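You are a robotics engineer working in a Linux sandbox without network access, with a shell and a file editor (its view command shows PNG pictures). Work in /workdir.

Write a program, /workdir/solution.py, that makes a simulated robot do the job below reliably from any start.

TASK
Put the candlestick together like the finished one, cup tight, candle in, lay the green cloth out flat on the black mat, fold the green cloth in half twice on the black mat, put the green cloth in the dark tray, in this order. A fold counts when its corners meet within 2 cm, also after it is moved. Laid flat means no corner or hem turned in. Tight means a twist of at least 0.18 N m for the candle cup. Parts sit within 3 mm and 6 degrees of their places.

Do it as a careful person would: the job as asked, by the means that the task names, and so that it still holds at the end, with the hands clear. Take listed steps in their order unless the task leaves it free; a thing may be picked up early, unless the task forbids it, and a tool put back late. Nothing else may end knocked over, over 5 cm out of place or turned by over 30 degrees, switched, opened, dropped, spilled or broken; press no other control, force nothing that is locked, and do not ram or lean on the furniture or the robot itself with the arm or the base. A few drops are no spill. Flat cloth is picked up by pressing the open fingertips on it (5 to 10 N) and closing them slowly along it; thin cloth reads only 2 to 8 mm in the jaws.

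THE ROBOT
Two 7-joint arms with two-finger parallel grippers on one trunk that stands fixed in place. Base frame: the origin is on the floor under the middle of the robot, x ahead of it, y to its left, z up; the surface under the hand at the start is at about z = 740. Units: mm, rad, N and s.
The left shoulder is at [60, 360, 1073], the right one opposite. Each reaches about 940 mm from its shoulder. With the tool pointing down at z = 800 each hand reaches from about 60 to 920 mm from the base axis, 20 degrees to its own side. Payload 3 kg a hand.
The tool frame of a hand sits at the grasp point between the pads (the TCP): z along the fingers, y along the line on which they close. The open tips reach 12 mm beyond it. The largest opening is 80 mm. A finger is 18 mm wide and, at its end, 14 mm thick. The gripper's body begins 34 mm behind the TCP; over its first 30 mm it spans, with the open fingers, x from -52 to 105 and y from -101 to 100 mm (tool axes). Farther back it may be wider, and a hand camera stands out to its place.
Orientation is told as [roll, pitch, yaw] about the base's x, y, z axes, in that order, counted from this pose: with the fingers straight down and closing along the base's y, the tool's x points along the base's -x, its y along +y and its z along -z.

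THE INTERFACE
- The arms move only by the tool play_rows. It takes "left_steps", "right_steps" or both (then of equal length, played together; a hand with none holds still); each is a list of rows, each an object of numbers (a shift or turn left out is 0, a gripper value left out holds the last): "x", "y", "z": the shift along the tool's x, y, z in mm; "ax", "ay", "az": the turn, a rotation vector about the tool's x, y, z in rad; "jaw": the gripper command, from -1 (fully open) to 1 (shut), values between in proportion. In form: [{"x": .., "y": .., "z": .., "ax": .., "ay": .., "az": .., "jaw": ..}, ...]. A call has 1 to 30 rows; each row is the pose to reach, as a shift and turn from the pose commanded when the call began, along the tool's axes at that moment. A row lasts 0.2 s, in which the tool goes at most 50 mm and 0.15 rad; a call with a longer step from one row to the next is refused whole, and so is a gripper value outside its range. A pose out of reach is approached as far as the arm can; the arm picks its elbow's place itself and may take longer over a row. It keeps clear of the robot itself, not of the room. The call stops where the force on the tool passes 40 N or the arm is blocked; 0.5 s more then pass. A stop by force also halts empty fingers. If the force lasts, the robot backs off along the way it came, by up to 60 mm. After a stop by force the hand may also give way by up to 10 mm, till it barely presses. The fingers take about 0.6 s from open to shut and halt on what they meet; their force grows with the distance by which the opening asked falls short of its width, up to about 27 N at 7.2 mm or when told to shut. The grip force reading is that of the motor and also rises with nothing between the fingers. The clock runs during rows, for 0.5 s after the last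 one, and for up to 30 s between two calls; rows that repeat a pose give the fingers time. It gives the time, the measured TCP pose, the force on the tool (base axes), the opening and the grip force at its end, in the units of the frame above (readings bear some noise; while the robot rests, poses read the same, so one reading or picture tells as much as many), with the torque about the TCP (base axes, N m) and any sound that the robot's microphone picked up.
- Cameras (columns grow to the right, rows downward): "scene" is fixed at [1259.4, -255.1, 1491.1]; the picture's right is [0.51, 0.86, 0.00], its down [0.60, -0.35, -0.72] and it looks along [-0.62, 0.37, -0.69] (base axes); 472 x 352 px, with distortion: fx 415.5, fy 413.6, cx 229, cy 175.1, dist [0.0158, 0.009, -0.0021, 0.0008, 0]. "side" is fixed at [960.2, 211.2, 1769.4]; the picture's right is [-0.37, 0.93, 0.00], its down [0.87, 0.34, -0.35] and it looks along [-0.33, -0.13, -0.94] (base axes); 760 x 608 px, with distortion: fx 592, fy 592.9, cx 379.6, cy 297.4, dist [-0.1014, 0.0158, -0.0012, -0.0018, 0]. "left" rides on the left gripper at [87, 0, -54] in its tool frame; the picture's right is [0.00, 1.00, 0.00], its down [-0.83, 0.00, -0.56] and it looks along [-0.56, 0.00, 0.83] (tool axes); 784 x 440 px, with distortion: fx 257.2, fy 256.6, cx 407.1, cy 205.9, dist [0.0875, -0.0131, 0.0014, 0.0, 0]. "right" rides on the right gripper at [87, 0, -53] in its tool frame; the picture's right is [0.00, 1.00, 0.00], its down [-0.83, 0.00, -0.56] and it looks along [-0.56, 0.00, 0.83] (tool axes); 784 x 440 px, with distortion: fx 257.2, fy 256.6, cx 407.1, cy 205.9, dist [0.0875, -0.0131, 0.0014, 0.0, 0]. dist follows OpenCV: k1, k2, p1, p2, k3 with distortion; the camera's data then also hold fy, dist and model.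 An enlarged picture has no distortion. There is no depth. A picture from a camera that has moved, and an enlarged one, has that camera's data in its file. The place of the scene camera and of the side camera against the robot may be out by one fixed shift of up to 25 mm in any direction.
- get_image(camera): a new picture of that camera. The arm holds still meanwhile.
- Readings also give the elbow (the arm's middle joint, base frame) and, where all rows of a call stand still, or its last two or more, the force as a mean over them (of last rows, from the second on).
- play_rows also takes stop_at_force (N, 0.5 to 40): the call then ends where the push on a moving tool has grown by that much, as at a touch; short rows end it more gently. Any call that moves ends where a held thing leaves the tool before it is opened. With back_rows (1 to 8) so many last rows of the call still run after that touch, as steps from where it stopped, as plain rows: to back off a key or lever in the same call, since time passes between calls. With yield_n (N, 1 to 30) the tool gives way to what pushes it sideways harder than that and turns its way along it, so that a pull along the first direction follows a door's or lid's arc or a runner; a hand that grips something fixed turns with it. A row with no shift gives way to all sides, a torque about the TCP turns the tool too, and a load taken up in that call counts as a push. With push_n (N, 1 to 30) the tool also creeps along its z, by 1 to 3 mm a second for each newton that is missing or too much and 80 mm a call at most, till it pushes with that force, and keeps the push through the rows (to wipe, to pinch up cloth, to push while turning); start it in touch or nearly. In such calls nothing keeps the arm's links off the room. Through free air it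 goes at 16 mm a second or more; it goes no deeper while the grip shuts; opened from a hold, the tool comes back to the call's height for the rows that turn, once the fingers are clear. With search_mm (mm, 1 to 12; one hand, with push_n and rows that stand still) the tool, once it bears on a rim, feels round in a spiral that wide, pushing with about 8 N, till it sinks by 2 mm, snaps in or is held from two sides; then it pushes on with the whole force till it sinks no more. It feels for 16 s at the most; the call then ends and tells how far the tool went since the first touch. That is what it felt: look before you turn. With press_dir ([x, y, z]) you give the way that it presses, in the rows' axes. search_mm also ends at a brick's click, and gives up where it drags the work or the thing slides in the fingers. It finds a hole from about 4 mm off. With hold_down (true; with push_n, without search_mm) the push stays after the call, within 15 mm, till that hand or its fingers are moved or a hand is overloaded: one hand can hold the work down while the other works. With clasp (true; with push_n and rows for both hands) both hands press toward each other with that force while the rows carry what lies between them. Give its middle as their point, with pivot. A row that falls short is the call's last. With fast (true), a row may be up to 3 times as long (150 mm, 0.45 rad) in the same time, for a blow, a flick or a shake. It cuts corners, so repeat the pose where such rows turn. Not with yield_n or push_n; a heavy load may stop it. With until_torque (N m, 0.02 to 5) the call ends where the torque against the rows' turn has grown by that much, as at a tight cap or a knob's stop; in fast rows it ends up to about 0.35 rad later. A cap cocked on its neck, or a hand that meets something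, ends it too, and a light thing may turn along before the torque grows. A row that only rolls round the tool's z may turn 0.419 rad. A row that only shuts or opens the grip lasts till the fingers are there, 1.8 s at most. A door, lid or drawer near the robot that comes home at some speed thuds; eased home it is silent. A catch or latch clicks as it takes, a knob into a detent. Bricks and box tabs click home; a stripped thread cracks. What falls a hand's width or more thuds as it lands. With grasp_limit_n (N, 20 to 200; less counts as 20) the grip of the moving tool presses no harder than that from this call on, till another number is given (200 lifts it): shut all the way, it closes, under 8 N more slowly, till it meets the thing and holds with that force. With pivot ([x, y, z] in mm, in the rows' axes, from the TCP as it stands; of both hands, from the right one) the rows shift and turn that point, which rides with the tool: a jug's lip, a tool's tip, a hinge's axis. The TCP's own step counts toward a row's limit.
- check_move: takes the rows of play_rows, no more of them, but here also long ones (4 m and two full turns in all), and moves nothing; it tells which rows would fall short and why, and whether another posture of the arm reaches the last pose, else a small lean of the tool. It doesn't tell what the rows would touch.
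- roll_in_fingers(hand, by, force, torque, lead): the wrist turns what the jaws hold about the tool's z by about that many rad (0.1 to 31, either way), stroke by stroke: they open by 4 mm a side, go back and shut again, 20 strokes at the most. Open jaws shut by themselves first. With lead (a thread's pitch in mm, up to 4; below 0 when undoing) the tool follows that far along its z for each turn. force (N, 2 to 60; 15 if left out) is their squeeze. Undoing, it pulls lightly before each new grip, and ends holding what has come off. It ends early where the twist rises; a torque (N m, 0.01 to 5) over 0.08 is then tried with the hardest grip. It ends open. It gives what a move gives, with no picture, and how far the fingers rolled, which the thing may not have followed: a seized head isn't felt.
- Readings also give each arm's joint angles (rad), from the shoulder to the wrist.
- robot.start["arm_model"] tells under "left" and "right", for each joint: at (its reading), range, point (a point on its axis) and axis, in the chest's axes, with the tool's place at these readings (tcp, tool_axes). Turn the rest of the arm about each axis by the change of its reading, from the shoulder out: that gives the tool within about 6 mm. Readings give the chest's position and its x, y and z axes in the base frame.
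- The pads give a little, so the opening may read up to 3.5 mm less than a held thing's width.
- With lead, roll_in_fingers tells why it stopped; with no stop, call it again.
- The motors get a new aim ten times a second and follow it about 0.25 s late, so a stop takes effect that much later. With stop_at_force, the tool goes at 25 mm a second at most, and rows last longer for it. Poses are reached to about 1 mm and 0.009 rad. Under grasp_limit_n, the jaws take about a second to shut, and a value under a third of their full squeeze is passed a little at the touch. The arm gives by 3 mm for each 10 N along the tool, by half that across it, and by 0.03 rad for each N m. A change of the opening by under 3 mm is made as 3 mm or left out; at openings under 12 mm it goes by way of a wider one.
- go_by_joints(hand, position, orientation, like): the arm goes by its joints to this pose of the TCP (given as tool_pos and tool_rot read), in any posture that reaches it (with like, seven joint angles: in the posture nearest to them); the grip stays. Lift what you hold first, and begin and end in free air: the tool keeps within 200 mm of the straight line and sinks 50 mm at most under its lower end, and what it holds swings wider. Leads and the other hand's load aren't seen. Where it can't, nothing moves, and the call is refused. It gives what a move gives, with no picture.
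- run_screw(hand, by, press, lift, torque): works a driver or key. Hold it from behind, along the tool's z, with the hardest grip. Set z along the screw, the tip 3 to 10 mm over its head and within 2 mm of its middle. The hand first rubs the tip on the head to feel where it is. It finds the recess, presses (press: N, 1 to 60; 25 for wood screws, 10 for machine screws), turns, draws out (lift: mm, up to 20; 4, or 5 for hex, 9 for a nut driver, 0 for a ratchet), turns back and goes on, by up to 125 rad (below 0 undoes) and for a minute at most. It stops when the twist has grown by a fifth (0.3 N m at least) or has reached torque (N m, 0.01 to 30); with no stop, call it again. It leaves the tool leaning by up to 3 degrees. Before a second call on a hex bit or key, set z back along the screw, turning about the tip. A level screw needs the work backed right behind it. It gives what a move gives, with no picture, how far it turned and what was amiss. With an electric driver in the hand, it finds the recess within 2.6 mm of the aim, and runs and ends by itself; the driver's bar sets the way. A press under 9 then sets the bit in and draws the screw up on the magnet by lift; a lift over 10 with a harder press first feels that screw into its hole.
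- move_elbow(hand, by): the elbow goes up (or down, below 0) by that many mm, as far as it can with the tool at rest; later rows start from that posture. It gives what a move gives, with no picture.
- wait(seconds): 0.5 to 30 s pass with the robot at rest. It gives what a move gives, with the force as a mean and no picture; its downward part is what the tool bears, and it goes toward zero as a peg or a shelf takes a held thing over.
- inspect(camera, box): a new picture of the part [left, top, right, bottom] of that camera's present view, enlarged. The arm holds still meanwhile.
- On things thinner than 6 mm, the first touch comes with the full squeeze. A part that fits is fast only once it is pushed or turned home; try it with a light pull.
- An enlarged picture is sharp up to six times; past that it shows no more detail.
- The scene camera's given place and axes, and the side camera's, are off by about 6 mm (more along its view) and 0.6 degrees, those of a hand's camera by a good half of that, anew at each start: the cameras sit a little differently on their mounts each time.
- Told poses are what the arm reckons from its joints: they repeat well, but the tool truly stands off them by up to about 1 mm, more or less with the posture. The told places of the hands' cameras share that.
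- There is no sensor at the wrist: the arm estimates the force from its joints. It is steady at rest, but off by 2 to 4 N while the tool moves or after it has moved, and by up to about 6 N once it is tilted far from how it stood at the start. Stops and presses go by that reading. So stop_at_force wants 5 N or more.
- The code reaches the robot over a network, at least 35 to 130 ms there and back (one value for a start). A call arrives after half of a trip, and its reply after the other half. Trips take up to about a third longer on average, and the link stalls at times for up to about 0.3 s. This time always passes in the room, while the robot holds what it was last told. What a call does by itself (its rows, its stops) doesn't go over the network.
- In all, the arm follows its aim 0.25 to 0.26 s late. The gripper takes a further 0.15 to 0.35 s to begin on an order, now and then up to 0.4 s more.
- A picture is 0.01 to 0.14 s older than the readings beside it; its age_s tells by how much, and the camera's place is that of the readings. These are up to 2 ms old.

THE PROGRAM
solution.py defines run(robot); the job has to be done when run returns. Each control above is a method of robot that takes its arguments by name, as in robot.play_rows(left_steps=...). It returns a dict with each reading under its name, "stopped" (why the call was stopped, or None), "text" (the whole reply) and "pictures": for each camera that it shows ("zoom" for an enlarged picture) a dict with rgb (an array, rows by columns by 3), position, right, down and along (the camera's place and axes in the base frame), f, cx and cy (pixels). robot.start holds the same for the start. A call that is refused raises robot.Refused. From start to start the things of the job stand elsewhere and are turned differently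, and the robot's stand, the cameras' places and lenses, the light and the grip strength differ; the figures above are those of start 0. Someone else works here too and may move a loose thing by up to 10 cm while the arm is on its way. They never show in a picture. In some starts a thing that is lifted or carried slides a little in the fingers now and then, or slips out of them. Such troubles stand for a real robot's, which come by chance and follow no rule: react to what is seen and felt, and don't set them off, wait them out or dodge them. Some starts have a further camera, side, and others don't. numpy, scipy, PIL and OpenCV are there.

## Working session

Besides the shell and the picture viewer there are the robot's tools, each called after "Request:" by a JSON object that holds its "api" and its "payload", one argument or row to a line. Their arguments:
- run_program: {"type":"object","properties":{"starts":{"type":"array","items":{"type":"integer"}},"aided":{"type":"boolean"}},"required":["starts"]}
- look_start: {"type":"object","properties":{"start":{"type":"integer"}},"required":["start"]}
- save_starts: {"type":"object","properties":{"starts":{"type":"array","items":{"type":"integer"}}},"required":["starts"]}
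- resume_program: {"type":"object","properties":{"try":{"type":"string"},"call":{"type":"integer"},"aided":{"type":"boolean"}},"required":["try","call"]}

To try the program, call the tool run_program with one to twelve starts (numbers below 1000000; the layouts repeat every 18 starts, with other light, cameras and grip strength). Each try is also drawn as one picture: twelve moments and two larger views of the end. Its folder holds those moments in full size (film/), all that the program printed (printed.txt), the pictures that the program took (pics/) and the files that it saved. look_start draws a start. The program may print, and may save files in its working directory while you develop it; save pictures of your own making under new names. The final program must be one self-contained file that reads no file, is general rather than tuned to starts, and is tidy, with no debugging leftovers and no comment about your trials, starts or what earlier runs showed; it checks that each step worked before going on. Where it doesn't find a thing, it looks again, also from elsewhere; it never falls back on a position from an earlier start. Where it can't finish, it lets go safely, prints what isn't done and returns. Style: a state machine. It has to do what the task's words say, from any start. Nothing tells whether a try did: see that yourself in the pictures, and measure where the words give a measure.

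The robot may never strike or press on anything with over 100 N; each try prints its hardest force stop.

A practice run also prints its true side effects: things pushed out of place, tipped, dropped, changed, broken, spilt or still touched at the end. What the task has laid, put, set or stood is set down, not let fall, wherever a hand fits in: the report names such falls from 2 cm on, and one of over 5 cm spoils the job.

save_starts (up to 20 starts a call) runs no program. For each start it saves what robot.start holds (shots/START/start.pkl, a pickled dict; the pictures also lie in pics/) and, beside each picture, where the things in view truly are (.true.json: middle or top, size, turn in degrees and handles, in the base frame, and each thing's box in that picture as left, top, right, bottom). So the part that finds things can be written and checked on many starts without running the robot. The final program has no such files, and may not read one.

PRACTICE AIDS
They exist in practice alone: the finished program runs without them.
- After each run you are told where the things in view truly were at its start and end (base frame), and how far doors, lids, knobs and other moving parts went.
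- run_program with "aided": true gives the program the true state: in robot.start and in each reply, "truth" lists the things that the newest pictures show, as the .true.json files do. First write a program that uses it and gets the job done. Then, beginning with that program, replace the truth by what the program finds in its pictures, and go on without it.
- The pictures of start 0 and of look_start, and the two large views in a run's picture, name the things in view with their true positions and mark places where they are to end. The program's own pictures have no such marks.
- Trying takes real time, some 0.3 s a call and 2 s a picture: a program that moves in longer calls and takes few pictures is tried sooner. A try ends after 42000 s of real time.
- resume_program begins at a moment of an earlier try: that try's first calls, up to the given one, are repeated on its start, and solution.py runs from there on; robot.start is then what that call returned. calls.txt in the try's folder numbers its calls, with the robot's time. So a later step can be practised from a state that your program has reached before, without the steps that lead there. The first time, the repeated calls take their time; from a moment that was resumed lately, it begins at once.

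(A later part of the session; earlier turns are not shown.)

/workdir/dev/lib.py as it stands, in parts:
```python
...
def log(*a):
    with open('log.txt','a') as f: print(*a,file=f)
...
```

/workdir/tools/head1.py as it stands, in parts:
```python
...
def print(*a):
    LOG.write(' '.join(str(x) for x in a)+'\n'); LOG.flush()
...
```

```bash
cd /workdir; cat src/70_cloth.py
```

```text
# ---------------------------------------------------------------------------------------------------------------
# The cloth
# ---------------------------------------------------------------------------------------------------------------

@dataclass
class Grip:
    """Where a hand pinches: one fingertip on the cloth, the other just outside its edge."""
    pose: Pose
    inward: np.ndarray
    opening: float
    cost: float
    inset: float = 0.0  # along the hem, from the tip that it stands for


class ClothWork:
    """Spreads, folds and puts away the cloth, judging each step by a picture from above."""

    OPENING = 44.0
    OUTSIDE = 5.0  # from the outer fingertip to the cloth's edge
    INSET = 14.0  # from the middle of the fingers to the edge beside them
    CORNER_INSET = 38.0  # the same at the cloth's own corners, which keep a curl if they are pinched
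    PRESS = 7.0
    TUCK = 48.0  # a pinch at an edge takes up this much of the cloth
    FOLD_OPENING = 50.0
    STOW_OPENING = 54.0
    STROKE = 0.0

    def __init__(self, bench):
        self.bench, self.arms = bench, bench.arms
        self.let_go = []  # (place, corner likeness) of what the hands held last
        self.missed = []  # grips that closed on nothing
        self.areas = []
        self.turn_over = False  # whether the cloth has to be turned over before it is laid out again

    def seen_from(self, hand, middle, size=None):
        """The cloth in a picture from above a place, enlarged to a square of the given size; None if it does not show."""
        bench, z = self.bench, self.bench.mat_z + 4.0
        bench.park(*(other for other in HANDS if other != hand))
        bench.cruise(hand, bench.overhead(hand, middle - [15.0, 0.0], 400.0 if size else 470.0), width=80.0)
        view = self.arms.zoom(hand, at(middle, z) + size / 2 * SQUARE) if size else self.arms.look(hand)
        return Shape.seen_in(view, z, middle)

    def look(self, hand, middle, size):
        """The cloth from above: enlarged if it lies where it is expected, else wherever wider views show it."""
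        shape = self.seen_from(hand, middle, size)
        if shape and shape.whole:
            return shape
        for hand, middle in ((hand, (middle + shape.centre) / 2 - [10.0, 0.0] if shape else middle),
                             ("left", self.bench.tray.centre), ("right", self.bench.mat.centre - [100.0, 200.0])):
            if shape := self.seen_from(hand, middle):
                return shape
        raise Setback("the green cloth is not to be seen")

    # Pinching ----------------------------------------------------------------------------------------------------

    def grips_at(self, hand, middle, inward, opening):
        """The ways in which a hand can close along a direction at a place."""
        bench, grips = self.bench, []
        tips = middle + np.outer([-1, 1], inward) * (opening / 2 + 7.0)
        if not bench.grid.lookup(bench.top, tips, False).all():
            return grips
        ground = max(bench.spot(tip)[2] for tip in tips)
        for yaw in wrap(angle_of(inward) - math.pi / 2) + math.pi * np.arange(-2, 3):
            outward = way(yaw) * math.copysign(1.0, way(yaw) @ way(heading(hand, middle)))
            for tilt in np.arange(0.0, 0.55, 0.05):
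                pose = Pose(at(middle, ground + TIP), yaw, tilt * outward)
                if yaw_allowed(hand, pose) and reach_left(hand, pose) > 5.0:
                    pose = bench.resting(pose, opening, ground)
                    if all(bench.room_for(hand, pose, width) >= 5.0 for width in (opening, opening / 2, 0.0)):
                        again = sum(norm(old.pose.point - pose.point) < 35.0 and old.inward @ inward > 0.9
                                    for old in self.missed)
                        grips.append(Grip(pose, inward, opening, tilt + 0.5 * again))
                    break
        return grips

    def grips_on(self, hand, shape, tip):
        """Pinches at a tip.  They close along the threads, for a fold across them can leave a kink."""
        near = tip.point + self.INSET * math.sqrt(2) * tip.inward
        opening = self.OPENING + min(16.0, 8.0 * sum(norm(old.pose.point[:2] - near) < 50.0 for old in self.missed))
        inset = self.CORNER_INSET if tip.likeness > 0.45 else self.INSET
        grips = []
        for angle in shape.weave(near) + math.pi / 2 * np.arange(4):
            inward = way(angle)
            if inward @ tip.inward > 0.4:
                start = near + (inset - self.INSET) * left_of(inward) * math.copysign(1.0, left_of(inward) @ tip.inward)
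                edge = next((d for d in range(1, 36) if not shape.covers(start - d * inward)), 36)
                middle = start + (opening / 2 - edge - self.OUTSIDE) * inward
                if shape.covers(middle + (opening / 2 + 5.0) * inward):
                    grips += [dataclasses.replace(grip, inset=inset) for grip in self.grips_at(hand, middle, inward, opening)]
        return grips

    def approach(self, grips):
        """The way to the grips: one hand after the other at cruising height, then down together."""
        above = {hand: self.bench.aloft(hand, grip.pose.point, grip.pose.yaw) for hand, grip in grips.items()}
        down = {hand: [grip.pose.moved(UP * 80.0), grip.pose.moved(UP * 14.0)] for hand, grip in grips.items()}
        return above, down

    def can_reach(self, grips, then=()):
        above, down = self.approach(grips)
        arms, bench = self.arms, self.bench
        if len(grips) == 2:
            turned = bench.parking("left", above["left"].yaw)
            paths = {"left": [arms.aim["left"], turned, above["left"]], "right": [above["right"]] * 3}
        elif "left" in grips:
            paths = {"left": [arms.aim["left"], above["left"]], "right": [bench.parking("right")] * 2}
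            down["right"] = [bench.parking("right")] * 2
        else:
            paths = {"right": [above["right"]]}
        return arms.can_follow({hand: path + down[hand] + [poses[hand] for poses in then]
                                for hand, path in paths.items()})

    def pinch(self, grips):
        arms, bench = self.arms, self.bench
        above, down = self.approach(grips)
        if "right" not in grips:
            bench.park("right")
        for hand in sorted(grips, reverse=True):
            bench.cruise(hand, above[hand], width=grips[hand].opening)
        if arms.follow(down) or arms.fell_short:
            raise Setback("the way down to the cloth was blocked")
        self.close_on(grips)

    def close_on(self, grips):
        """Press the open fingertips on the cloth, close them slowly along it and lift a little."""
        arms = self.arms
        arms.follow({hand: [grip.pose.moved(UP * 5.0)] for hand, grip in grips.items()}, step=10.0)
        shares = np.array([1.0, 1.0, 1.0, 1.0, 0.75, 0.5, 0.0])
        arms.play({hand: [arms.aim[hand]] * len(shares) for hand in grips},
                  {hand: shares * grip.opening for hand, grip in grips.items()}, push_n=self.PRESS, grasp_limit_n=200.0)
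        arms.jaws(0.0, *grips)
        arms.follow({hand: [arms.aim[hand].moved(UP * 25.0)] for hand in grips}, step=13.0)
        empty = [grip for hand, grip in grips.items() if not self.holds(hand)]
        if empty:
            self.missed += empty
            self.release(grips)
            raise Setback("the fingers closed on nothing")
        self.missed = []

    def holds(self, hand):
        return 0.4 < self.arms.width(hand) < 25.0

    def release(self, hands, z=None, hover=4.0, widest=56.0, stroke=(0.0, 0.0, 8.0)):
        """Set down what the hands hold, open them as far as there is room, stroke away and lift them off."""
        arms, bench = self.arms, self.bench
        z = bench.mat_z if z is None else z
        low = {hand: bench.resting(arms.aim[hand], widest, z, hover) for hand in hands}
        opening = next((width for width in np.arange(widest, 16.0, -8.0)
                        if all(bench.room_for(hand, pose, width) >= 5.0 for hand, pose in low.items())), 16.0)
        arms.follow({hand: [pose] for hand, pose in low.items()}, step=12.0)
        arms.jaws(opening, *hands)
        ends = {hand: self.reaching(hand, pose.point + stroke, pose.yaw) for hand, pose in low.items()}
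        ends = {hand: end.at_height(max(end.point[2], bench.resting(end, opening, z, hover).point[2]))
                for hand, end in ends.items()}
        arms.follow({hand: [end, end.moved(UP * 12.0), end.moved(UP * 50.0)] for hand, end in ends.items()}, step=15.0)
        bench.rise(*hands)

    def carry(self, paths, step=30.0):
        stopped = self.arms.follow(paths, step=step)
        if not all(self.holds(hand) for hand in paths):
            raise Setback("the cloth slipped out of the fingers")
        if stopped:
            stopped = self.arms.follow({hand: path[-1:] for hand, path in paths.items()}, step=step)
        if stopped or not all(self.holds(hand) for hand in paths):
            raise Setback("the hands were stopped while they carried the cloth")

    def reaching(self, hand, point, yaw):
        """The pose nearest to upright at a point, or as near to the point as the arm gets with the hand off the mat."""
        point = np.array(point, float)
        while (pose := within_reach(hand, point, yaw, most=0.95)) is None:
            point[0] -= 4.0
        return pose.at_height(max(point[2], self.bench.resting(pose, 0.0, self.bench.mat_z + 3.0).point[2]))

    # Spreading ---------------------------------------------------------------------------------------------------

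    def trail(self, hand):
        """Let the cloth hang from one hand, then draw it across the mat so that its lowest corner trails."""
        bench, here = self.bench, self.arms.aim[hand]
        ends = {"left": [(-175, -150), (65, 105)], "right": [(-165, 175), (25, -125)]}[hand]
        start, end = bench.mat.centre + np.array(ends, float)
        low, high = np.array(YAW_RANGE[hand]) + sorted((heading(hand, start), heading(hand, end)), reverse=True)
        yaw = float(np.clip(here.yaw, low, high))
        way_points = [at(here.point, bench.mat_z + 220.0), at(start, bench.mat_z + 400.0)]
        self.carry({hand: [self.reaching(hand, point, yaw) for point in way_points]}, 44.0)
        way_points = [at(start + 0.25 * (end - start), bench.mat_z + 340.0), at(end, bench.mat_z + 40.0)]
        self.carry({hand: [self.reaching(hand, point, yaw) for point in way_points]})
        self.release([hand], hover=10.0)
        return end

    def shake_out(self, shape, tips):
        """With one hand: from a true corner if one shows, else from the tip that hung lowest, else from the middle."""
        self.areas, self.turn_over = [], False
        origin = self.let_go[0][0] if self.let_go else shape.centre
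        reach = max((norm(tip.point - origin) for tip in tips), default=0.0)
        choices = [(grip.cost - 1.5 * max(tip.likeness - 0.4, 0) - norm(tip.point - origin) / reach
                    + (0.3 if hand == "right" else 0.0) + 0.02 * abs(grip.pose.yaw - self.arms.aim[hand].yaw),
                    hand, grip, tip) for tip in tips for hand in HANDS for grip in self.grips_on(hand, shape, tip)]
        free = self.bench.grid.lookup(self.bench.top & (self.bench.padded[2][1] < 0), shape.grid.xy, False)
        depth = ndimage.distance_transform_edt(shape.mask & free)
        middle = shape.grid.xy[np.unravel_index(np.argmax(depth), depth.shape)]
        choices += [(0.2 + grip.cost, hand, grip, Tip(middle, way(0.0), np.eye(2), 0.0)) for hand in HANDS for turn in (0, 1)
                    for grip in self.grips_at(hand, middle, way(shape.weave(middle) + turn * math.pi / 2), 64.0)]
        for _, hand, grip, tip in sorted(choices, key=lambda choice: choice[0])[:10]:
            if self.can_reach({hand: grip}):
                self.pinch({hand: grip})
                self.let_go = [(self.trail(hand), tip.likeness)]
                return
        raise Setback("no part of the cloth can be pinched")

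    def line(self, x, height, span, yaws):
        """Both hands side by side over the mat."""
        middle = self.bench.mat.centre[1] - 12.0 + max(0.0, span - 290.0) / 4
        poses = {hand: self.reaching(hand, (x, middle + side * span / 2, self.bench.mat_z + height), yaws[hand])
                 for hand, side in zip(HANDS, (1, -1))}
        x = min(pose.point[0] for pose in poses.values())
        return {hand: self.reaching(hand, (x, *pose.point[1:]), pose.yaw) for hand, pose in poses.items()}

    def carry_both(self, lines, step=30.0):
        self.carry({hand: [poses[hand] for poses in lines] for hand in HANDS}, step)

    def hanging(self, grips):
        """The yaws and the span with which both hands first hold up the cloth."""
        across = (grips["left"].pose.point - grips["right"].pose.point)[:2]
        turn = wrap(math.pi / 2 - angle_of(across))
        return {hand: grip.pose.yaw + turn for hand, grip in grips.items()}, norm(across) - 8.0

    def pair_up(self, shape, pairs):
        """Grips for both hands on the best pair of tips that they can take together; the pairs come with a cost."""
        options = functools.cache(lambda hand, k: self.grips_on(hand, shape, tips[k]))
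        tips = [tip for _, left, right in pairs for tip in (left, right)]
        number = {id(tip): k for k, tip in enumerate(tips)}
        choices = []
        for cost, left, right in sorted(pairs, key=lambda pair: pair[0])[:14]:
            across = unit(left.point - right.point)
            for both in itertools.product(options("left", number[id(left)]), options("right", number[id(right)])):
                askew = sum(0.01 * grip.inset * abs(grip.inward @ across) - 0.05 * side * grip.pose.axes[:2, 0] @ across
                            for grip, side in zip(both, (1, -1)))
                choices.append((cost + askew + both[0].cost + both[1].cost, dict(zip(HANDS, both)), (left, right)))
        asked = 0
        for _, grips, chosen in sorted(choices, key=lambda choice: choice[0]):
            yaws, span = self.hanging(grips)
            lines = [self.line(self.bench.mat.centre[0] + x, 330.0, span, yaws) for x in (-150.0, 60.0)]
            opening = max(grip.opening for grip in grips.values())
            if (all(yaw_allowed(hand, pose) for poses in lines for hand, pose in poses.items())
                    and gap_between_hands({hand: grip.pose for hand, grip in grips.items()}, opening) > 18.0
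                    and gap_between_hands(lines[0], 0.0) > 18.0):
                if self.can_reach(grips, lines[:1]):
                    return grips, chosen
                asked += 1
                if asked > 10:
                    break
        return None, None

    def stretch(self, x, due, yaws):
        """Move the hands apart till the cloth between them is taut.  Tells the span that leaves it just slack."""
        arms = self.arms

        def span():
            return arms.pose("left").point[1] - arms.pose("right").point[1]

        before = span()
        for _ in range(2):
            stopped = arms.follow({hand: [pose] for hand, pose in self.line(x, 330.0, due + 78.0, yaws).items()},
                                  step=5.0, stop_at_force=5.0)
            if not all(self.holds(hand) for hand in HANDS):
                raise Setback("the cloth slipped out of the fingers")
            if not stopped or span() > min(before + 8.0, due - 10.0):
                break
        return span() - 6.0 * bool(stopped)

    @property
    def before_table(self):
        return self.bench.mat.corners()[:, 0].min() - 80.0

    def spread(self, grips, tips):
        """Hold the cloth up with both hands, stretch it and lay it down.

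        Two corners of one hem are laid down toward the robot, which leaves the cloth flat.  Anything else is drawn
        in over the table's edge, which strokes out the corners that hang free and leaves them within reach."""
        arms, bench = self.arms, self.bench
        middle, out = bench.mat.centre[0], self.before_table
        self.pinch(grips)
        yaws, span = self.hanging(grips)
        lifted = {hand: self.reaching(hand, at(grip.pose.point, bench.mat_z + 170.0), grip.pose.yaw)
                  for hand, grip in grips.items()}
        self.carry_both([lifted, self.line(middle - 100.0, 330.0, span, yaws)], 40.0)
        due = CLOTH_SIDE - sum(grip.inset for grip in grips.values())
        span = self.stretch(middle - 100.0, due, yaws)
        hem = min(tip.likeness for tip in tips) > 0.45 and abs(span - due) < 20.0
        self.turn_over = hem and not self.turn_over
        near = bench.mat.corners()[[0, 3], 0].max() + 14.0
        if self.turn_over:
            end = near + self.TUCK
            self.carry_both([self.line(end + 295.0, 290.0, span, yaws)], 30.0)
            stops = ((265, 245), (205, 205), (50, 62), (0, 24))
            self.carry_both([self.line(end + x, height, span, yaws) for x, height in stops], 35.0)
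            self.release(HANDS, widest=40.0, hover=5.0, stroke=(-45.0, 0.0, 2.0))
        else:
            end = near + CLOTH_SIDE - self.TUCK + 22.0
            self.carry_both([self.line(out, 330.0, span, yaws)], 30.0)
            stops = ((out, 120), (out + 90, 80), (end - 40, 40), (end, 26))
            self.carry_both([self.line(x, height, span, yaws) for x, height in stops], 35.0)
            self.release(HANDS, widest=32.0, hover=6.0, stroke=(45.0, 0.0, 2.0))
        self.let_go = [(arms.aim[hand].point[:2], tip.likeness) for hand, tip in zip(HANDS, tips)]

    def pairs(self, shape, tips):
        """Pairs of places to hold the cloth up by, with their costs: the best are the two ends of one hem."""
        def worth(tip):
            return max([tip.likeness] + [0.75 * was for place, was in self.let_go if norm(place - tip.point) < 70.0])

        def along_side(tip, other):
            return float((tip.sides @ unit(other.point - tip.point)).max() > 0.95) * min(1.0, worth(tip) + 0.3)

        couples = [(-worth(one) - worth(other), one, other) for one, other in itertools.combinations(tips, 2)]
        couples += [(-1.2 * tip.likeness, tip, end) for tip in tips if tip.likeness > 0.6 for end in shape.hem_ends(tip)]
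        pairs = []
        for cost, one, other in couples:
            length = norm(one.point - other.point)
            cost += max(0.0, CLOTH_SIDE - length) / 250.0 + 0.8 * (length > CLOTH_SIDE + 35.0)
            cost -= 0.25 * (along_side(one, other) + along_side(other, one))
            for left, right in ((one, other), (other, one)):
                across = unit(left.point - right.point)
                if length > 150.0 and across[1] > -0.25:
                    pairs.append((cost + 0.15 * (1 - across[1]), left, right))
        return pairs

    def open_further(self, shape):
        """One step toward a flat cloth.  A folded side hem would stay folded between two hands."""
        tips = shape.tips()
        share = shape.area / CLOTH_SIDE ** 2
        self.areas.append(share)
        stalled = len(self.areas) > 3 and max(self.areas[-3:]) < min(0.92, max(self.areas[:-3]) + 0.03)
        frame = Rectangle.around(shape.outline)
        side_folded = 0.7 < share < 0.92 and frame.size[1] < CLOTH_SIDE - 20.0 and shape.area > 0.92 * frame.size.prod()
        if share > 0.27 and not stalled and not side_folded:
            grips, chosen = self.pair_up(shape, self.pairs(shape, tips))
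            if grips:
                return self.spread(grips, chosen)
        self.shake_out(shape, tips)

    def smooth(self, shape, corners, layers):
        """Stroke these corners outward with shut fingers and press them down, for they keep a curl otherwise."""
        arms, bench = self.arms, self.bench
        points = shape.meeting_points()[0][corners]
        for hand, side in (("right", -1), ("left", 1)):
            mine = points[side * (points[:, 1] - bench.mat.centre[1] + 70.0) > 0]
            for number, corner in enumerate(mine):
                inward, ground = unit(shape.centre - corner), bench.spot(corner)[2]
                end = self.reaching(hand, at(corner + 14.0 * inward, ground + TIP), heading(hand, corner) - side * 3.0)
                end = bench.resting(end.moved(at(-TIP * end.lean, 0.0)), 0.0, ground, 3.0 + 2.0 * layers)
                start = end.moved(at(45.0 * inward, 0.0))
                if number == 0:
                    bench.park(*(other for other in HANDS if other != hand))
                    bench.cruise(hand, bench.aloft(hand, start.point, start.yaw), width=0.0)
                if min(bench.room_for(hand, pose, 0.0) for pose in (start, end)) >= 4.0:
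                    if (arms.move(hand, start.moved(UP * 45.0)) or arms.move(hand, start, end, step=12.0)
                            or arms.play({hand: [arms.aim[hand]] * 4}, push_n=self.PRESS)):
                        raise Setback("the way to a corner of the cloth was blocked")
                    arms.move(hand, end.moved(UP * 45.0), step=25.0)

    def put_down(self):
        """After a setback: whatever a hand still holds is laid on the mat."""
        holding = [hand for hand in HANDS if self.holds(hand)]
        high = [hand for hand in holding if self.arms.aim[hand].point[2] > self.bench.mat_z + 70.0]
        if len(holding) == 1 and high:
            self.bench.park(*(hand for hand in HANDS if hand not in holding))
            self.let_go = [(self.trail(holding[0]), 0.0)]
        elif holding:
            self.release(holding, hover=15.0)

    # Folding -----------------------------------------------------------------------------------------------------

    def draw_in(self, yaws, places, stops):
        """Lift the cloth so that it hangs free, and draw it straight in over the table's edge, by (x, height) stops.

        A curve would drag the lowest layer aside."""
        bench, aim, out = self.bench, self.arms.aim, self.before_table
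        self.carry({hand: [self.reaching(hand, at(aim[hand].point, bench.mat_z + 185.0), aim[hand].yaw)] for hand in yaws}, 25.0)
        for leg, step in ((((out, 185),), 30.0), (((out, 75), *stops), 20.0)):
            self.carry({hand: [self.reaching(hand, (x, places[hand], bench.mat_z + height), yaws[hand])
                               for x, height in leg] for hand in yaws}, step)

    def lay_on_mat(self, yaws, places, end):
        self.draw_in(yaws, places, ((self.before_table + 90.0, 55), (end, 30)))
        self.release(list(yaws), hover=15.0, widest=32.0, stroke=(self.STROKE, 0.0, 8.0))

    def fold_first(self, shape):
        """Both hands take the middles of the side hems."""
        near_right, far_right, far_left, near_left = shape.corners()
        middles = {"left": (near_left + far_left) / 2, "right": (near_right + far_right) / 2}
        across = unit(middles["left"] - middles["right"])
        options = []
        for hand, side in zip(HANDS, (1, -1)):
            edge = next(d for d in range(-25, 100) if shape.covers(middles[hand] - side * d * across))
            middle = middles[hand] - side * (edge + 16.0) * across
            options.append(sorted(self.grips_at(hand, middle, left_of(across), self.FOLD_OPENING),
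                                  key=lambda grip: abs(grip.pose.yaw + side * math.pi / 2)))
        for both in itertools.product(*options):
            grips = dict(zip(HANDS, both))
            if self.can_reach(grips):
                self.pinch(grips)
                yaws, span = self.hanging(grips)
                x, y = self.bench.mat.centre - [22.0, 5.0]
                return self.lay_on_mat(yaws, {"left": y + span / 2 + 4.0, "right": y - span / 2 - 4.0}, x)
        raise Setback("the side hems cannot be pinched")

    def left_grip(self, middle, inward, opening):
        grips = self.grips_at("left", middle, inward, opening)
        for grip in sorted(grips, key=lambda grip: grip.cost + abs(grip.pose.yaw)):
            if self.can_reach({"left": grip}):
                return grip
        raise Setback("the folded cloth cannot be pinched")

    def take_strip(self, shape):
        """Take both layers of the strip in its middle.  Tells the yaw at which the strip runs along y.

        There the fingers would raise the upper layer alone, so they first raise a ridge where the layers are joined."""
        arms = self.arms
        _, right, left, _ = shape.corners()
        along = unit(left - right)
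        edge = self.left_grip((left + right) / 2 + 16.0 * left_of(along), along, self.FOLD_OPENING)
        middle = Grip(edge.pose.moved(at((CLOTH_SIDE / 4 - 16.0) * left_of(along), 0.0)), along, self.OPENING, 0.0)
        self.pinch({"left": edge})
        arms.move("left", edge.pose.moved(UP * 6.0), step=10.0)
        arms.jaws(middle.opening, "left")
        arms.move("left", edge.pose.moved(UP * 16.0), middle.pose.moved(UP * 16.0), step=20.0)
        self.close_on({"left": middle})
        return middle.pose.yaw - angle_of(along) + math.pi / 2

    def fold_second(self, shape):
        """The left hand takes the middle of the strip and draws it in like the first fold."""
        yaw = self.take_strip(shape)
        x, y = self.bench.mat.centre
        self.lay_on_mat({"left": yaw - math.pi / 2}, {"left": y}, x)

    def stow(self, shape):
        """The left hand takes the packet by its last fold and draws it in over the tray's near rim."""
        bench, tray = self.bench, self.bench.tray
        _, right, left, _ = shape.corners()
        inward = left_of(unit(left - right))
        grip = self.left_grip((left + right) / 2 + (self.STOW_OPENING / 2 - self.OUTSIDE) * inward, inward, self.STOW_OPENING)
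        self.pinch({"left": grip})
        yaw = grip.pose.yaw + wrap(math.pi - angle_of(inward))
        rim = tray.centre[0] - tray.size[0] / 2
        end = rim + 40.0 + CLOTH_SIDE / 2 - self.TUCK
        self.draw_in({"left": yaw}, {"left": tray.centre[1]}, ((rim - 25.0, 62), (rim + 45.0, 62), (end - 20.0, 45), (end, 34)))
        self.release(["left"], z=bench.table_z + TRAY_FLOOR, hover=16.0, widest=24.0, stroke=(self.STROKE, 0.0, 10.0))
```

```bash
cd /workdir; cat src/90_job.py; cat dev/full.py
```

```text
# ---------------------------------------------------------------------------------------------------------------
# The state machine
# ---------------------------------------------------------------------------------------------------------------

class State(enum.IntEnum):
    SURVEY = enum.auto()
    STAND_FOOT = enum.auto()
    THREAD_PART = enum.auto()
    SET_ON_CUP = enum.auto()
    TIGHTEN_CUP = enum.auto()
    PUT_IN_CANDLE = enum.auto()
    JUDGE_CANDLESTICK = enum.auto()
    FIND_PARTS = enum.auto()  # after a setback with the candlestick
    JUDGE_OPEN_CLOTH = enum.auto()
    SPREAD = enum.auto()
    SMOOTH = enum.auto()
    FOLD_FIRST = enum.auto()
    JUDGE_STRIP = enum.auto()
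    FOLD_SECOND = enum.auto()
    JUDGE_PACKET = enum.auto()
    STOW = enum.auto()
    UNFOLD = enum.auto()  # after a fold that is not good enough
    PUT_CLOTH_DOWN = enum.auto()  # after a setback with the cloth
    END = enum.auto()


class Job:
    """Each state is the method of its name: it does one step, checks it and tells the next state."""

    STEPS = ("put the candlestick together", "lay the green cloth out flat", "fold the green cloth twice",
             "put the green cloth in the dark tray")
    MOST_SETBACKS = 10  # in any one state
    TIME_LIMIT = 2600.0
    SIZES = ((292.0, 292.0), (150.0, 296.0), (152.0, 152.0))  # of the cloth's outline after no, one and two folds
    SLACK = (11.0, 13.0, 14.0)  # by how much each may be off
    LOOSE_CORNERS = ([0, 1, 2, 3], [0, 3], [0])

    def __init__(self, robot):
        self.robot = robot
        self.bench = Bench(robot)
        self.stick = CandlestickWork(self.bench)
        self.cloth = ClothWork(self.bench)
        self.steps_done = 0
        self.setbacks = collections.Counter()
        self.shape = None  # the cloth as last seen
        self.folds = 0
        self.stowed = False
        self.smoothed = False
        self.near_misses = 0  # how often the cloth lay open but not quite flat

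    def run(self):
        state = State.SURVEY
        while state is not State.END:
            if state in (State.SPREAD, State.UNFOLD, State.FIND_PARTS) and self.clock > self.TIME_LIMIT:
                break
            state = self.attempt(state)
        self.let_go()
        if self.steps_done < len(self.STEPS):
            print("Not done: " + "; ".join(self.STEPS[self.steps_done:]) + ".")

    @property
    def clock(self):
        return self.bench.arms.reading["clock"]

    def attempt(self, state):
        """Run a state.  A refused move, or a picture that makes no sense, counts as a setback too."""
        try:
            return getattr(self, state.name.lower())()
        except (Setback, self.robot.Refused, ValueError, IndexError) as trouble:
            print(f"{state.name}: {trouble}")
            self.setbacks[state] += 1
            if self.setbacks[state] > self.MOST_SETBACKS:
                return State.END
            if state is State.SURVEY:
                return state
            return State.FIND_PARTS if state <= State.FIND_PARTS else State.PUT_CLOTH_DOWN

    def let_go(self):
        """Set down what is still held and take the hands clear."""
        if self.stick.held:
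            self.attempt(State.FIND_PARTS)
        elif self.steps_done:
            self.attempt(State.PUT_CLOTH_DOWN)
        with contextlib.suppress(self.robot.Refused):
            self.bench.park(*HANDS)

    # The candlestick ---------------------------------------------------------------------------------------------

    def survey(self):
        stances = self.bench.survey(20.0 * self.setbacks[State.SURVEY] * way(2.4 * self.setbacks[State.SURVEY]))
        for part, stance in stances.items():
            self.stick.note(part, stance.place, stance.lean)
        return State.STAND_FOOT if len(stances) == len(PARTS) else State.FIND_PARTS

    def next_on_candlestick(self):
        stick = self.stick
        if not stick.foot_stands_clear():
            return State.STAND_FOOT
        if PAN not in stick.stack:
            return State.THREAD_PART
        if CUP not in stick.stack:
            return State.SET_ON_CUP
        if not stick.tight:
            return State.TIGHTEN_CUP
        return State.JUDGE_CANDLESTICK if CANDLE in stick.stack else State.PUT_IN_CANDLE

    def stand_foot(self):
        self.stick.stand_foot()
        return self.next_on_candlestick()

    def thread_part(self):
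        self.stick.thread(PARTS[1 + len(self.stick.stack)])
        return self.next_on_candlestick()

    def set_on_cup(self):
        self.stick.set_on_cup()
        return self.next_on_candlestick()

    def tighten_cup(self):
        self.stick.tighten_cup()
        return self.next_on_candlestick()

    def put_in_candle(self):
        self.stick.put_in_candle()
        return self.next_on_candlestick()

    def judge_candlestick(self):
        self.stick.check_candle()
        self.steps_done = 1
        return State.JUDGE_OPEN_CLOTH

    def find_parts(self):
        self.stick.put_back()
        self.stick.find()
        return self.next_on_candlestick()

    # The cloth ---------------------------------------------------------------------------------------------------

    def judge_cloth(self):
        return (State.JUDGE_OPEN_CLOTH, State.JUDGE_STRIP, State.JUDGE_PACKET)[self.folds]

    def excess(self):
        """By how much the cloth's outline is farther off its due size than it may be."""
        return self.shape.misfit(self.SIZES[self.folds]) - self.SLACK[self.folds]

    def lies_on(self, ground, margin):
        return ground.outside(self.shape.outline).max() < margin

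    def judge_open_cloth(self):
        self.shape = self.cloth.look("right", self.bench.mat.centre, 430.0)
        if self.excess() > 20.0 or not self.lies_on(self.bench.mat, 2.0):
            return State.SPREAD
        if self.excess() > -3.0 and not self.smoothed:
            return State.SMOOTH
        if self.excess() > min(1.5 * self.near_misses, 7.0):
            self.near_misses += 1
            return State.SPREAD
        self.steps_done = 2
        return State.FOLD_FIRST

    def spread(self):
        self.smoothed = False
        self.cloth.open_further(self.shape)
        return State.JUDGE_OPEN_CLOTH

    def smooth(self):
        self.smoothed = True
        self.cloth.smooth(self.shape, self.LOOSE_CORNERS[self.folds], 2 ** self.folds)
        return self.judge_cloth()

    def fold_first(self):
        self.cloth.fold_first(self.shape)
        self.folds, self.smoothed = 1, False
        return State.JUDGE_STRIP

    def judge_strip(self):
        self.shape = self.cloth.look("left", self.bench.mat.centre + [-60.0, 0.0], 360.0)
        return State.FOLD_SECOND if self.excess() < 0.0 and self.lies_on(self.bench.mat, 2.0) else State.UNFOLD

    def fold_second(self):
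        self.cloth.fold_second(self.shape)
        self.folds, self.smoothed = 2, False
        return State.JUDGE_PACKET

    def judge_packet(self):
        bench = self.bench
        self.shape = self.cloth.look("left", bench.tray.centre if self.stowed else bench.mat.centre - [45.0, 0.0], 280.0)
        if self.excess() > 0.0:
            return State.UNFOLD
        if self.lies_on(bench.tray, -6.0):
            self.steps_done = 4
            return State.END
        self.steps_done = 3
        return State.STOW if self.lies_on(bench.mat, 2.0) else State.UNFOLD

    def stow(self):
        self.bench.check_tray()
        self.cloth.stow(self.shape)
        self.stowed, self.smoothed = True, False
        return State.JUDGE_PACKET

    def unfold(self):
        self.steps_done, self.folds, self.stowed, self.smoothed = 1, 0, False, False
        self.cloth.shake_out(self.shape, [])
        return State.JUDGE_OPEN_CLOTH

    def put_cloth_down(self):
        self.cloth.put_down()
        return self.judge_cloth()


def run(robot):
    Job(robot).run()
def cloth_report(job,spy,label):
    s=job.shape; t=spy.truth.get('green cloth',{}); P,g=s.meeting_points(); sides=np.linalg.norm(P-np.roll(P,-1,0),axis=1)
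    log('MEAS',json.dumps(dict(label=label,n=spy.n,shot=_shots[0],t=spy.clock,folds=job.folds,sides=sides.round(1).tolist(),gaps=g.round(1).tolist(),area=round(s.area),pts=P.round(1).tolist(),misfit=round(s.misfit(job.SIZES[job.folds]),1),corners=t.get('own_corners'),open=t.get('lies_open'))))
import json
def watched(robot):
    spy=Spy(robot); job=Job(spy); watch_stick(spy,job.stick); watch_cloth(spy); last=['']
    def hook(name):
        f=getattr(job,name)
        def g():
            log('STATE',name,'t',spy.clock,'rt',round(_time.time()-_T0))
            try: r=f()
            except Exception as e:
                log('SETBACK',name,e,'' if isinstance(e,Setback) else _tb.format_exc()); last[0]='setback'; raise
            if name=='survey': b=job.bench; log('mat',b.mat,{h:np.r_[e[:3],e[3:]*1000] for h,e in b.arms.camera_error.items()}); log('table',b.table_z,b.tray)
            if name in('judge_open_cloth','judge_strip','judge_packet'): cloth_report(job,spy,last[0])
            elif name!='put_cloth_down': last[0]=name if name!='spread' else 'trail' if not job.cloth.areas else 'toward' if job.cloth.turn_over else 'away'
            job.cloth.label=last[0]
            return r
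        setattr(job,name,g)
    for s in State:
        if s is not State.END: hook(s.name.lower())
    return spy,job
def run(robot):
    spy,job=watched(robot); attempt=job.attempt; wins=[0]
    def again(state):
        new=attempt(state); rt=_time.time()-_T0
        if new is State.END and job.steps_done==4:
            log('JOB DONE',spy.clock); print('DONE',spy.clock)
            if rt<BUDGET-1800: job.near_misses=0; return State.UNFOLD
        if new in(State.SPREAD,State.UNFOLD) and rt>BUDGET: return State.END
        return new
    job.attempt=again
    try: job.run()
    except Exception: log(_tb.format_exc()); print(_tb.format_exc()[-300:])
BUDGET=8000
```

```bash
cd /workdir; cat > tools/peek.py <<'E'
import sys,glob,json,numpy as np
np.set_printoptions(suppress=True,precision=0,linewidth=220)
run=sys.argv[1]; ks=[int(k) for k in sys.argv[2:]]
for k in ks:
    d=f'/workdir/runs/{run}_start{k}'; print('==',k)
    for l in open(d+'/log.txt'):
        if l.startswith('V '): print(l.strip())
        if l.startswith('PEEK'):
            m=json.loads(l[5:]); c=np.array(m['corners'] or np.zeros((4,3))); c[:,2]-=742
            print(m['n'],m['label'],'L',np.array(m['hands']['left'][:3]),round(m['hands']['left'][3],1),'R',round(m['hands']['right'][3],1),' '.join(str(x) for x in c))
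        if l.startswith('MEAS'):
            m=json.loads(l[5:])
            if m['folds']>0 or (m['open'] or 0)>0.9:
                c=np.array(m['corners'] or np.zeros((4,3))); c[:,2]-=742
                print('   MEAS',m['label'],m['shot'],'misfit',m['misfit'],' '.join(str(x) for x in c))
E
python tools/peek.py 022 24 31 27 33
```

```text
== 24
V {"inset": 50.0, "stroke": 25.0}
   MEAS toward 5 misfit 14.0 [887. -72.   1.] [597. -63.   1.] [595. 219.   1.] [887. 222.   3.]
   MEAS smooth 6 misfit 16.4 [875. -84.   1.] [581. -75.   1.] [580. 206.   1.] [872. 209.   2.]
   MEAS away 7 misfit 10.8 [622. -83.   4.] [911. -63.  16.] [901. 223.   9.] [608. 211.   1.]
1 rst close_on L [756. 201. 777.] 2.5 R 2.5 [639. -83.   4.] [892. -66.  16.] [879. 225.  10.] [627. 212.   1.]
2 rst carry L [756. 201. 928.] 2.5 R 2.5 [759. -77.  38.] [784. -71.  46.] [764. 220.  42.] [752. 218.  39.]
3 rst carry L [500. 214. 928.] 2.5 R 2.5 [506. -63.  37.] [531. -58.  49.] [516. 234.  43.] [507. 232.  40.]
4 rst carry L [737. 214. 772.] 2.5 R 2.5 [610. -64.   4.] [616. -62.   1.] [618. 235.   1.] [612. 232.   2.]
   MEAS fold_first 8 misfit 7.3 [610. -64.   4.] [616. -62.   1.] [618. 235.   1.] [611. 232.   2.]
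5 ond close_on L [740.  85. 777.] 3.4 R 32.5 [631. -52.   4.] [635. -51.   1.] [634. 228.   1.] [627. 226.   2.]
6 ond close_on L [683.  84. 777.] 4.7 R 32.5 [626. -40.   3.] [633. -43.   1.] [640. 213.   1.] [633. 211.   2.]
7 ond carry L [682.  86. 926.] 4.7 R 32.5 [628.  60.  47.] [647.  78.  26.] [650.  89.  27.] [643.  96.  36.]
8 ond carry L [499.  92. 927.] 4.3 R 32.5 [478. 145.  46.] [500. 130.  26.] [511. 127.  27.] [513. 132.  37.]
9 ond carry L [759.  90. 772.] 4.3 R 32.5 [637. 150.  11.] [625. 135.   4.] [629. 130.   1.] [639. 137.   1.]
   MEAS fold_second 9 misfit 21.3 [638. 150.   9.] [626. 135.   4.] [629. 130.   1.] [639. 137.   1.]
10 tow close_on L [770.  94. 778.] 3.1 R 32.5 [665. 159.   7.] [648. 145.   4.] [648. 140.   1.] [659. 145.   1.]
11 tow carry L [770.  94. 927.] 3.1 R 32.5 [735. 154.  68.] [758. 145.  50.] [752. 164.  51.] [756. 167.  58.]
12 tow carry L [500. 400. 928.] 3.1 R 32.5 [472. 463.  70.] [493. 452.  52.] [489. 470.  53.] [496. 472.  59.]
13 tow carry L [774. 399. 776.] 3.1 R 32.5 [674. 469.  12.] [657. 448.   8.] [663. 471.   5.] [671. 471.   4.]
   MEAS stow 10 misfit 16.6 [672. 469.  13.] [655. 447.   8.] [660. 471.   5.] [668. 470.   4.]
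V {"inset": 50.0, "stroke": 0.0}
== 31
V {"inset": 50.0, "stroke": 0.0}
   MEAS away 4 misfit 14.3 [ 633. -100.    6.] [915. -55.  14.] [890. 221.   9.] [597. 193.   1.]
   MEAS toward 5 misfit 22.2 [593. -54.   1.] [882. -64.  14.] [895. 226.   7.] [600. 226.   1.]
   MEAS smooth 6 misfit 7.4 [592. -59.   1.] [885. -63.  11.] [895. 226.   6.] [600. 228.   1.]
1 rst close_on L [746. 213. 776.] 2.6 R 2.2 [611. -62.   1.] [865. -64.  11.] [876. 228.   6.] [618. 229.   1.]
2 rst carry L [747. 213. 928.] 2.6 R 2.2 [732. -64.  38.] [760. -60.  46.] [756. 231.  41.] [747. 227.  40.]
3 rst carry L [502. 214. 928.] 2.6 R 2.2 [516. -63.  38.] [538. -56.  50.] [530. 232.  43.] [521. 228.  41.]
4 rst carry L [739. 215. 773.] 2.6 R 2.2 [615. -63.   2.] [620. -63.   1.] [617. 234.   1.] [612. 227.   1.]
   MEAS fold_first 7 misfit 7.6 [615. -63.   2.] [620. -63.   1.] [617. 233.   1.] [612. 227.   1.]
5 ond close_on L [743.  83. 777.] 6.4 R 32.3 [627. -58.   2.] [632. -58.   1.] [633. 227.   1.] [628. 221.   1.]
6 ond close_on L [687.  82. 777.] 4.5 R 32.3 [630. -39.   2.] [634. -39.   1.] [640. 213.   1.] [635. 207.   1.]
7 ond carry L [686.  82. 928.] 4.5 R 32.3 [631.  55.  50.] [657.  70.  38.] [656.  93.  27.] [647.  97.  37.]
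8 ond carry L [501.  90. 927.] 4.5 R 32.3 [473. 149.  50.] [500. 126.  35.] [503. 123.  26.] [512. 133.  37.]
9 ond carry L [760.  89. 772.] 4.5 R 32.3 [642. 151.   2.] [628. 129.   4.] [628. 135.   2.] [639. 143.   1.]
   MEAS fold_second 8 misfit 21.6 [643. 151.   2.] [628. 129.   4.] [628. 135.   2.] [639. 143.   1.]
10 tow close_on L [772.  92. 777.] 3.8 R 32.3 [665. 152.   2.] [648. 132.   4.] [648. 139.   2.] [659. 146.   1.]
11 tow carry L [771.  93. 928.] 3.8 R 32.3 [745. 160.  73.] [763. 133.  49.] [763. 160.  53.] [765. 160.  53.]
12 tow carry L [501. 403. 926.] 3.8 R 32.3 [485. 472.  71.] [500. 442.  47.] [505. 471.  52.] [506. 469.  51.]
13 tow carry L [778. 402. 776.] 3.8 R 32.3 [676. 472.  11.] [657. 447.   6.] [666. 476.   5.] [665. 472.   4.]
   MEAS stow 9 misfit 13.4 [675. 472.  11.] [657. 447.   6.] [665. 476.   5.] [664. 472.   4.]
V {"inset": 50.0, "stroke": 25.0}
   MEAS toward 15 misfit 16.6 [893. -73.   4.] [880. 202.  26.] [600. 220.   1.] [620. -68.   1.]
   MEAS smooth 16 misfit 10.0 [892. -74.   2.] [884. 205.  22.] [595. 220.   1.] [624. -69.   1.]
14 rst close_on L [743. 203. 777.] 2.6 R 2.6 [880. -73.   1.] [864. 210.  22.] [616. 221.   1.] [627. -72.   1.]
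15 rst carry L [742. 203. 927.] 2.6 R 2.6 [753. -76.  38.] [761. 210.  47.] [741. 223.  39.] [753. -68.  47.]
16 rst carry L [501. 214. 926.] 2.6 R 2.6 [517. -66.  40.] [536. 218.  51.] [517. 234.  41.] [514. -58.  49.]
17 rst carry L [739. 214. 772.] 2.6 R 2.6 [619. -66.   2.] [619. 229.   1.] [618. 235.   1.] [618. -56.   3.]
   MEAS fold_first 17 misfit 9.6 [619. -65.   2.] [619. 229.   1.] [617. 235.   1.] [618. -56.   3.]
18 ond close_on L [744.  83. 777.] 5.1 R 32.3 [634. -63.   2.] [636. 224.   1.] [636. 230.   1.] [632. -54.   3.]
19 ond close_on L [688.  83. 777.] 2.9 R 32.3 [634. -49.   3.] [630. 210.   1.] [631. 215.   1.] [633. -33.   3.]
20 ond carry L [688.  83. 928.] 2.9 R 32.3 [638.  63.  33.] [638.  67.  39.] [620. 120.  55.] [651.  66.  54.]
21 ond carry L [501.  90. 928.] 2.9 R 32.3 [482. 139.  32.] [486. 138.  38.] [546. 145.  53.] [484. 132.  57.]
22 ond carry L [761.  89. 772.] 2.9 R 32.3 [626. 139.  10.] [628. 138.   7.] [650. 165.   3.] [642. 135.  10.]
   MEAS fold_second 18 misfit 35.6 [626. 139.  10.] [628. 138.   7.] [650. 165.   3.] [642. 135.   9.]
V {"inset": 50.0, "stroke": 0.0}
== 27
V {"inset": 50.0, "stroke": 25.0}
   MEAS toward 9 misfit 10.2 [613. -62.   8.] [901. -51.  13.] [894. 242.   3.] [605. 220.   1.]
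1 rst close_on L [751. 217. 775.] 2.2 R 2.2 [632. -65.   8.] [883. -53.  12.] [879. 240.   2.] [623. 228.   1.]
2 rst carry L [752. 217. 928.] 2.2 R 2.2 [749. -63.  40.] [775. -57.  47.] [766. 235.  41.] [750. 232.  40.]
3 rst carry L [501. 215. 928.] 2.2 R 2.2 [512. -64.  40.] [535. -58.  50.] [530. 234.  44.] [517. 230.  42.]
4 rst carry L [738. 215. 773.] 2.2 R 2.2 [614. -63.   6.] [620. -61.   1.] [619. 236.   4.] [614. 230.   4.]
   MEAS fold_first 10 misfit 6.1 [614. -63.   6.] [620. -61.   1.] [619. 236.   4.] [614. 230.   4.]
5 ond close_on L [742.  86. 777.] 3.3 R 32.3 [631. -59.   6.] [636. -56.   1.] [636. 231.   5.] [631. 226.   5.]
6 ond close_on L [687.  86. 777.] 3.7 R 32.3 [641. -42.   6.] [645. -40.   1.] [644. 214.   4.] [639. 209.   5.]
7 ond carry L [686.  86. 927.] 3.7 R 32.3 [653.  66.  40.] [672.  87.  29.] [653. 101.  37.] [645. 105.  47.]
8 ond carry L [501.  89. 927.] 3.5 R 32.3 [490. 116.  37.] [514. 103.  30.] [520. 120.  37.] [523. 129.  47.]
9 ond carry L [760.  89. 773.] 3.5 R 32.3 [626. 124.   7.] [623. 107.   1.] [637. 130.   1.] [648. 140.   1.]
   MEAS fold_second 11 misfit 28.4 [628. 124.   7.] [624. 108.   1.] [637. 130.   1.] [648. 140.   1.]
10 tow close_on L [769.  86. 777.] 3.3 R 32.3 [652. 131.   9.] [640. 116.   1.] [654. 138.   1.] [664. 146.   1.]
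11 tow carry L [769.  86. 928.] 3.3 R 32.3 [737. 148.  69.] [766. 136.  48.] [780. 155.  55.] [790. 160.  57.]
12 tow carry L [499. 403. 927.] 3.3 R 32.3 [474. 468.  69.] [501. 454.  48.] [517. 471.  55.] [522. 476.  57.]
13 tow carry L [780. 402. 777.] 3.3 R 32.3 [677. 474.  17.] [657. 455.   6.] [668. 476.   6.] [669. 478.   4.]
   MEAS stow 12 misfit 21.4 [677. 474.  16.] [658. 455.   6.] [667. 476.   5.] [669. 478.   4.]
V {"inset": 50.0, "stroke": 0.0}
   MEAS away 19 misfit 12.3 [634. -84.   1.] [592. 199.   1.] [879. 243.  10.] [911. -38.   1.]
   MEAS smooth 20 misfit 10.8 [634. -84.   1.] [592. 200.   1.] [880. 244.   7.] [911. -38.   1.]
14 rst close_on L [739. 210. 775.] 2.2 R 2.4 [663. -86.   1.] [610. 198.   1.] [845. 251.   5.] [890. -37.   1.]
15 rst carry L [739. 209. 928.] 2.2 R 2.4 [760. -74.  57.] [738. 210.  41.] [739. 238.  58.] [783. -52.  50.]
16 rst carry L [500. 213. 928.] 2.2 R 2.4 [487. -70.  55.] [512. 214.  41.] [518. 242.  59.] [508. -51.  48.]
17 rst carry L [738. 213. 771.] 2.2 R 2.4 [630. -72.   1.] [608. 216.   3.] [624. 240.   2.] [618. -55.   8.]
   MEAS fold_first 21 misfit 29.2 [629. -72.   1.] [608. 215.   3.] [624. 240.   1.] [618. -55.   8.]
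== 33
V {"inset": 14.0, "stroke": 0.0}
   MEAS away 7 misfit 11.6 [602. -92.   2.] [887. -78.  21.] [890. 205.   3.] [600. 199.   1.]
   MEAS toward 8 misfit 10.5 [616. -71.   1.] [903. -64.  18.] [906. 226.   2.] [615. 217.   1.]
1 rst close_on L [760. 208. 776.] 2.3 R 2.6 [659. -81.   1.] [883. -66.  17.] [886. 225.   2.] [639. 208.   1.]
2 rst carry L [760. 209. 927.] 2.3 R 2.6 [747. -82.  63.] [784. -64.  49.] [768. 223.  42.] [758. 211.  44.]
3 rst carry L [499. 217. 927.] 2.3 R 2.6 [492. -74.  64.] [527. -57.  51.] [512. 231.  43.] [501. 219.  45.]
4 rst carry L [737. 218. 773.] 2.3 R 2.6 [627. -70.   4.] [616. -61.   2.] [618. 235.   6.] [618. 223.   8.]
   MEAS fold_first 9 misfit 10.8 [625. -70.   5.] [615. -61.   1.] [619. 234.   6.] [619. 221.   8.]
5 ond close_on L [742.  84. 774.] 5.6 R 32.3 [641. -64.   5.] [630. -56.   1.] [636. 231.   6.] [635. 219.   7.]
6 ond close_on L [684.  84. 777.] 9.9 R 32.3 [638. -54.   4.] [627. -49.   2.] [632. 220.   6.] [632. 206.   7.]
7 ond carry L [684.  84. 927.] 9.9 R 32.3 [656.  87.  27.] [689.   9.   1.] [673. 177.   8.] [636.  98.  51.]
8 ond carry L [500.  90. 927.] 8.6 R 32.3 [517. 125.  29.] [514.  32. -20.] [573. 127.   1.] [514. 131.  50.]
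9 ond carry L [759.  90. 772.] 8.6 R 32.3 [623. 121.   1.] [540.  -1.   5.] [696. 130.   1.] [638. 130.   1.]
   MEAS fold_second 10 misfit 119.1 [617. 120.   1.] [539.  -2.   4.] [696. 132.   2.] [632. 130.   1.]
V {"inset": 14.0, "stroke": 25.0}
   MEAS away 14 misfit 22.4 [901. 203.   1.] [614. 202.   1.] [603. -81.   1.] [856. -40.  31.]
   MEAS smooth 15 misfit 7.0 [903. 204.   1.] [612. 208.   1.] [605. -84.   1.] [900. -84.   9.]
10 rst close_on L [756. 190. 776.] 2.3 R 2.3 [882. 207.   1.] [628. 205.   1.] [625. -85.   1.] [880. -87.   9.]
11 rst carry L [756. 190. 927.] 2.3 R 2.3 [763. 206.  40.] [748. 203.  40.] [758. -85.  40.] [775. -77.  42.]
12 rst carry L [499. 216. 927.] 2.3 R 2.3 [523. 232.  44.] [505. 229.  41.] [521. -59.  43.] [536. -51.  46.]
13 rst carry L [737. 215. 773.] 2.3 R 2.3 [617. 235.   4.] [612. 229.   3.] [612. -62.   1.] [616. -62.   1.]
   MEAS fold_first 16 misfit 6.0 [617. 235.   4.] [612. 229.   3.] [613. -62.   1.] [616. -62.   1.]
14 ond close_on L [740.  84. 778.] 3.6 R 32.3 [634. 226.   4.] [630. 220.   3.] [634. -51.   2.] [636. -53.   2.]
15 ond close_on L [682.  84. 777.] 3.3 R 32.3 [631. 213.   5.] [625. 199.   4.] [603. -26.   1.] [616. -44.   5.]
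16 ond carry L [682.  84. 928.] 3.3 R 32.3 [626.  80.  35.] [631.  95.  56.] [616.  44.  63.] [627.  72.  35.]
17 ond carry L [498.  91. 927.] 3.3 R 32.3 [504. 151.  34.] [519. 145.  56.] [468. 162.  61.] [495. 150.  34.]
18 ond carry L [758.  89. 772.] 3.3 R 32.3 [633. 157.   1.] [652. 144.   1.] [659. 183.   1.] [634. 164.   7.]
   MEAS fold_second 17 misfit 28.6 [633. 157.   1.] [652. 144.   1.] [659. 183.   1.] [634. 163.   7.]
19 tow close_on L [761.  93. 779.] 4.3 R 32.3 [658. 167.   1.] [675. 152.   1.] [705. 193.   1.] [660. 174.   7.]
20 tow carry L [760.  93. 927.] 4.3 R 32.3 [772. 154.  51.] [794. 144.  69.] [766. 171.  95.] [769. 149.  51.]
21 tow carry L [498. 401. 926.] 4.3 R 32.3 [505. 465.  51.] [523. 458.  69.] [497. 481.  95.] [504. 459.  52.]
22 tow carry L [776. 402. 776.] 4.3 R 32.3 [666. 471.   4.] [682. 467.   4.] [710. 495.   4.] [664. 466.  10.]
   MEAS stow 18 misfit 21.4 [666. 471.   4.] [682. 467.   4.] [709. 495.   4.] [663. 465.  10.]
V {"inset": 14.0, "stroke": 0.0}
```

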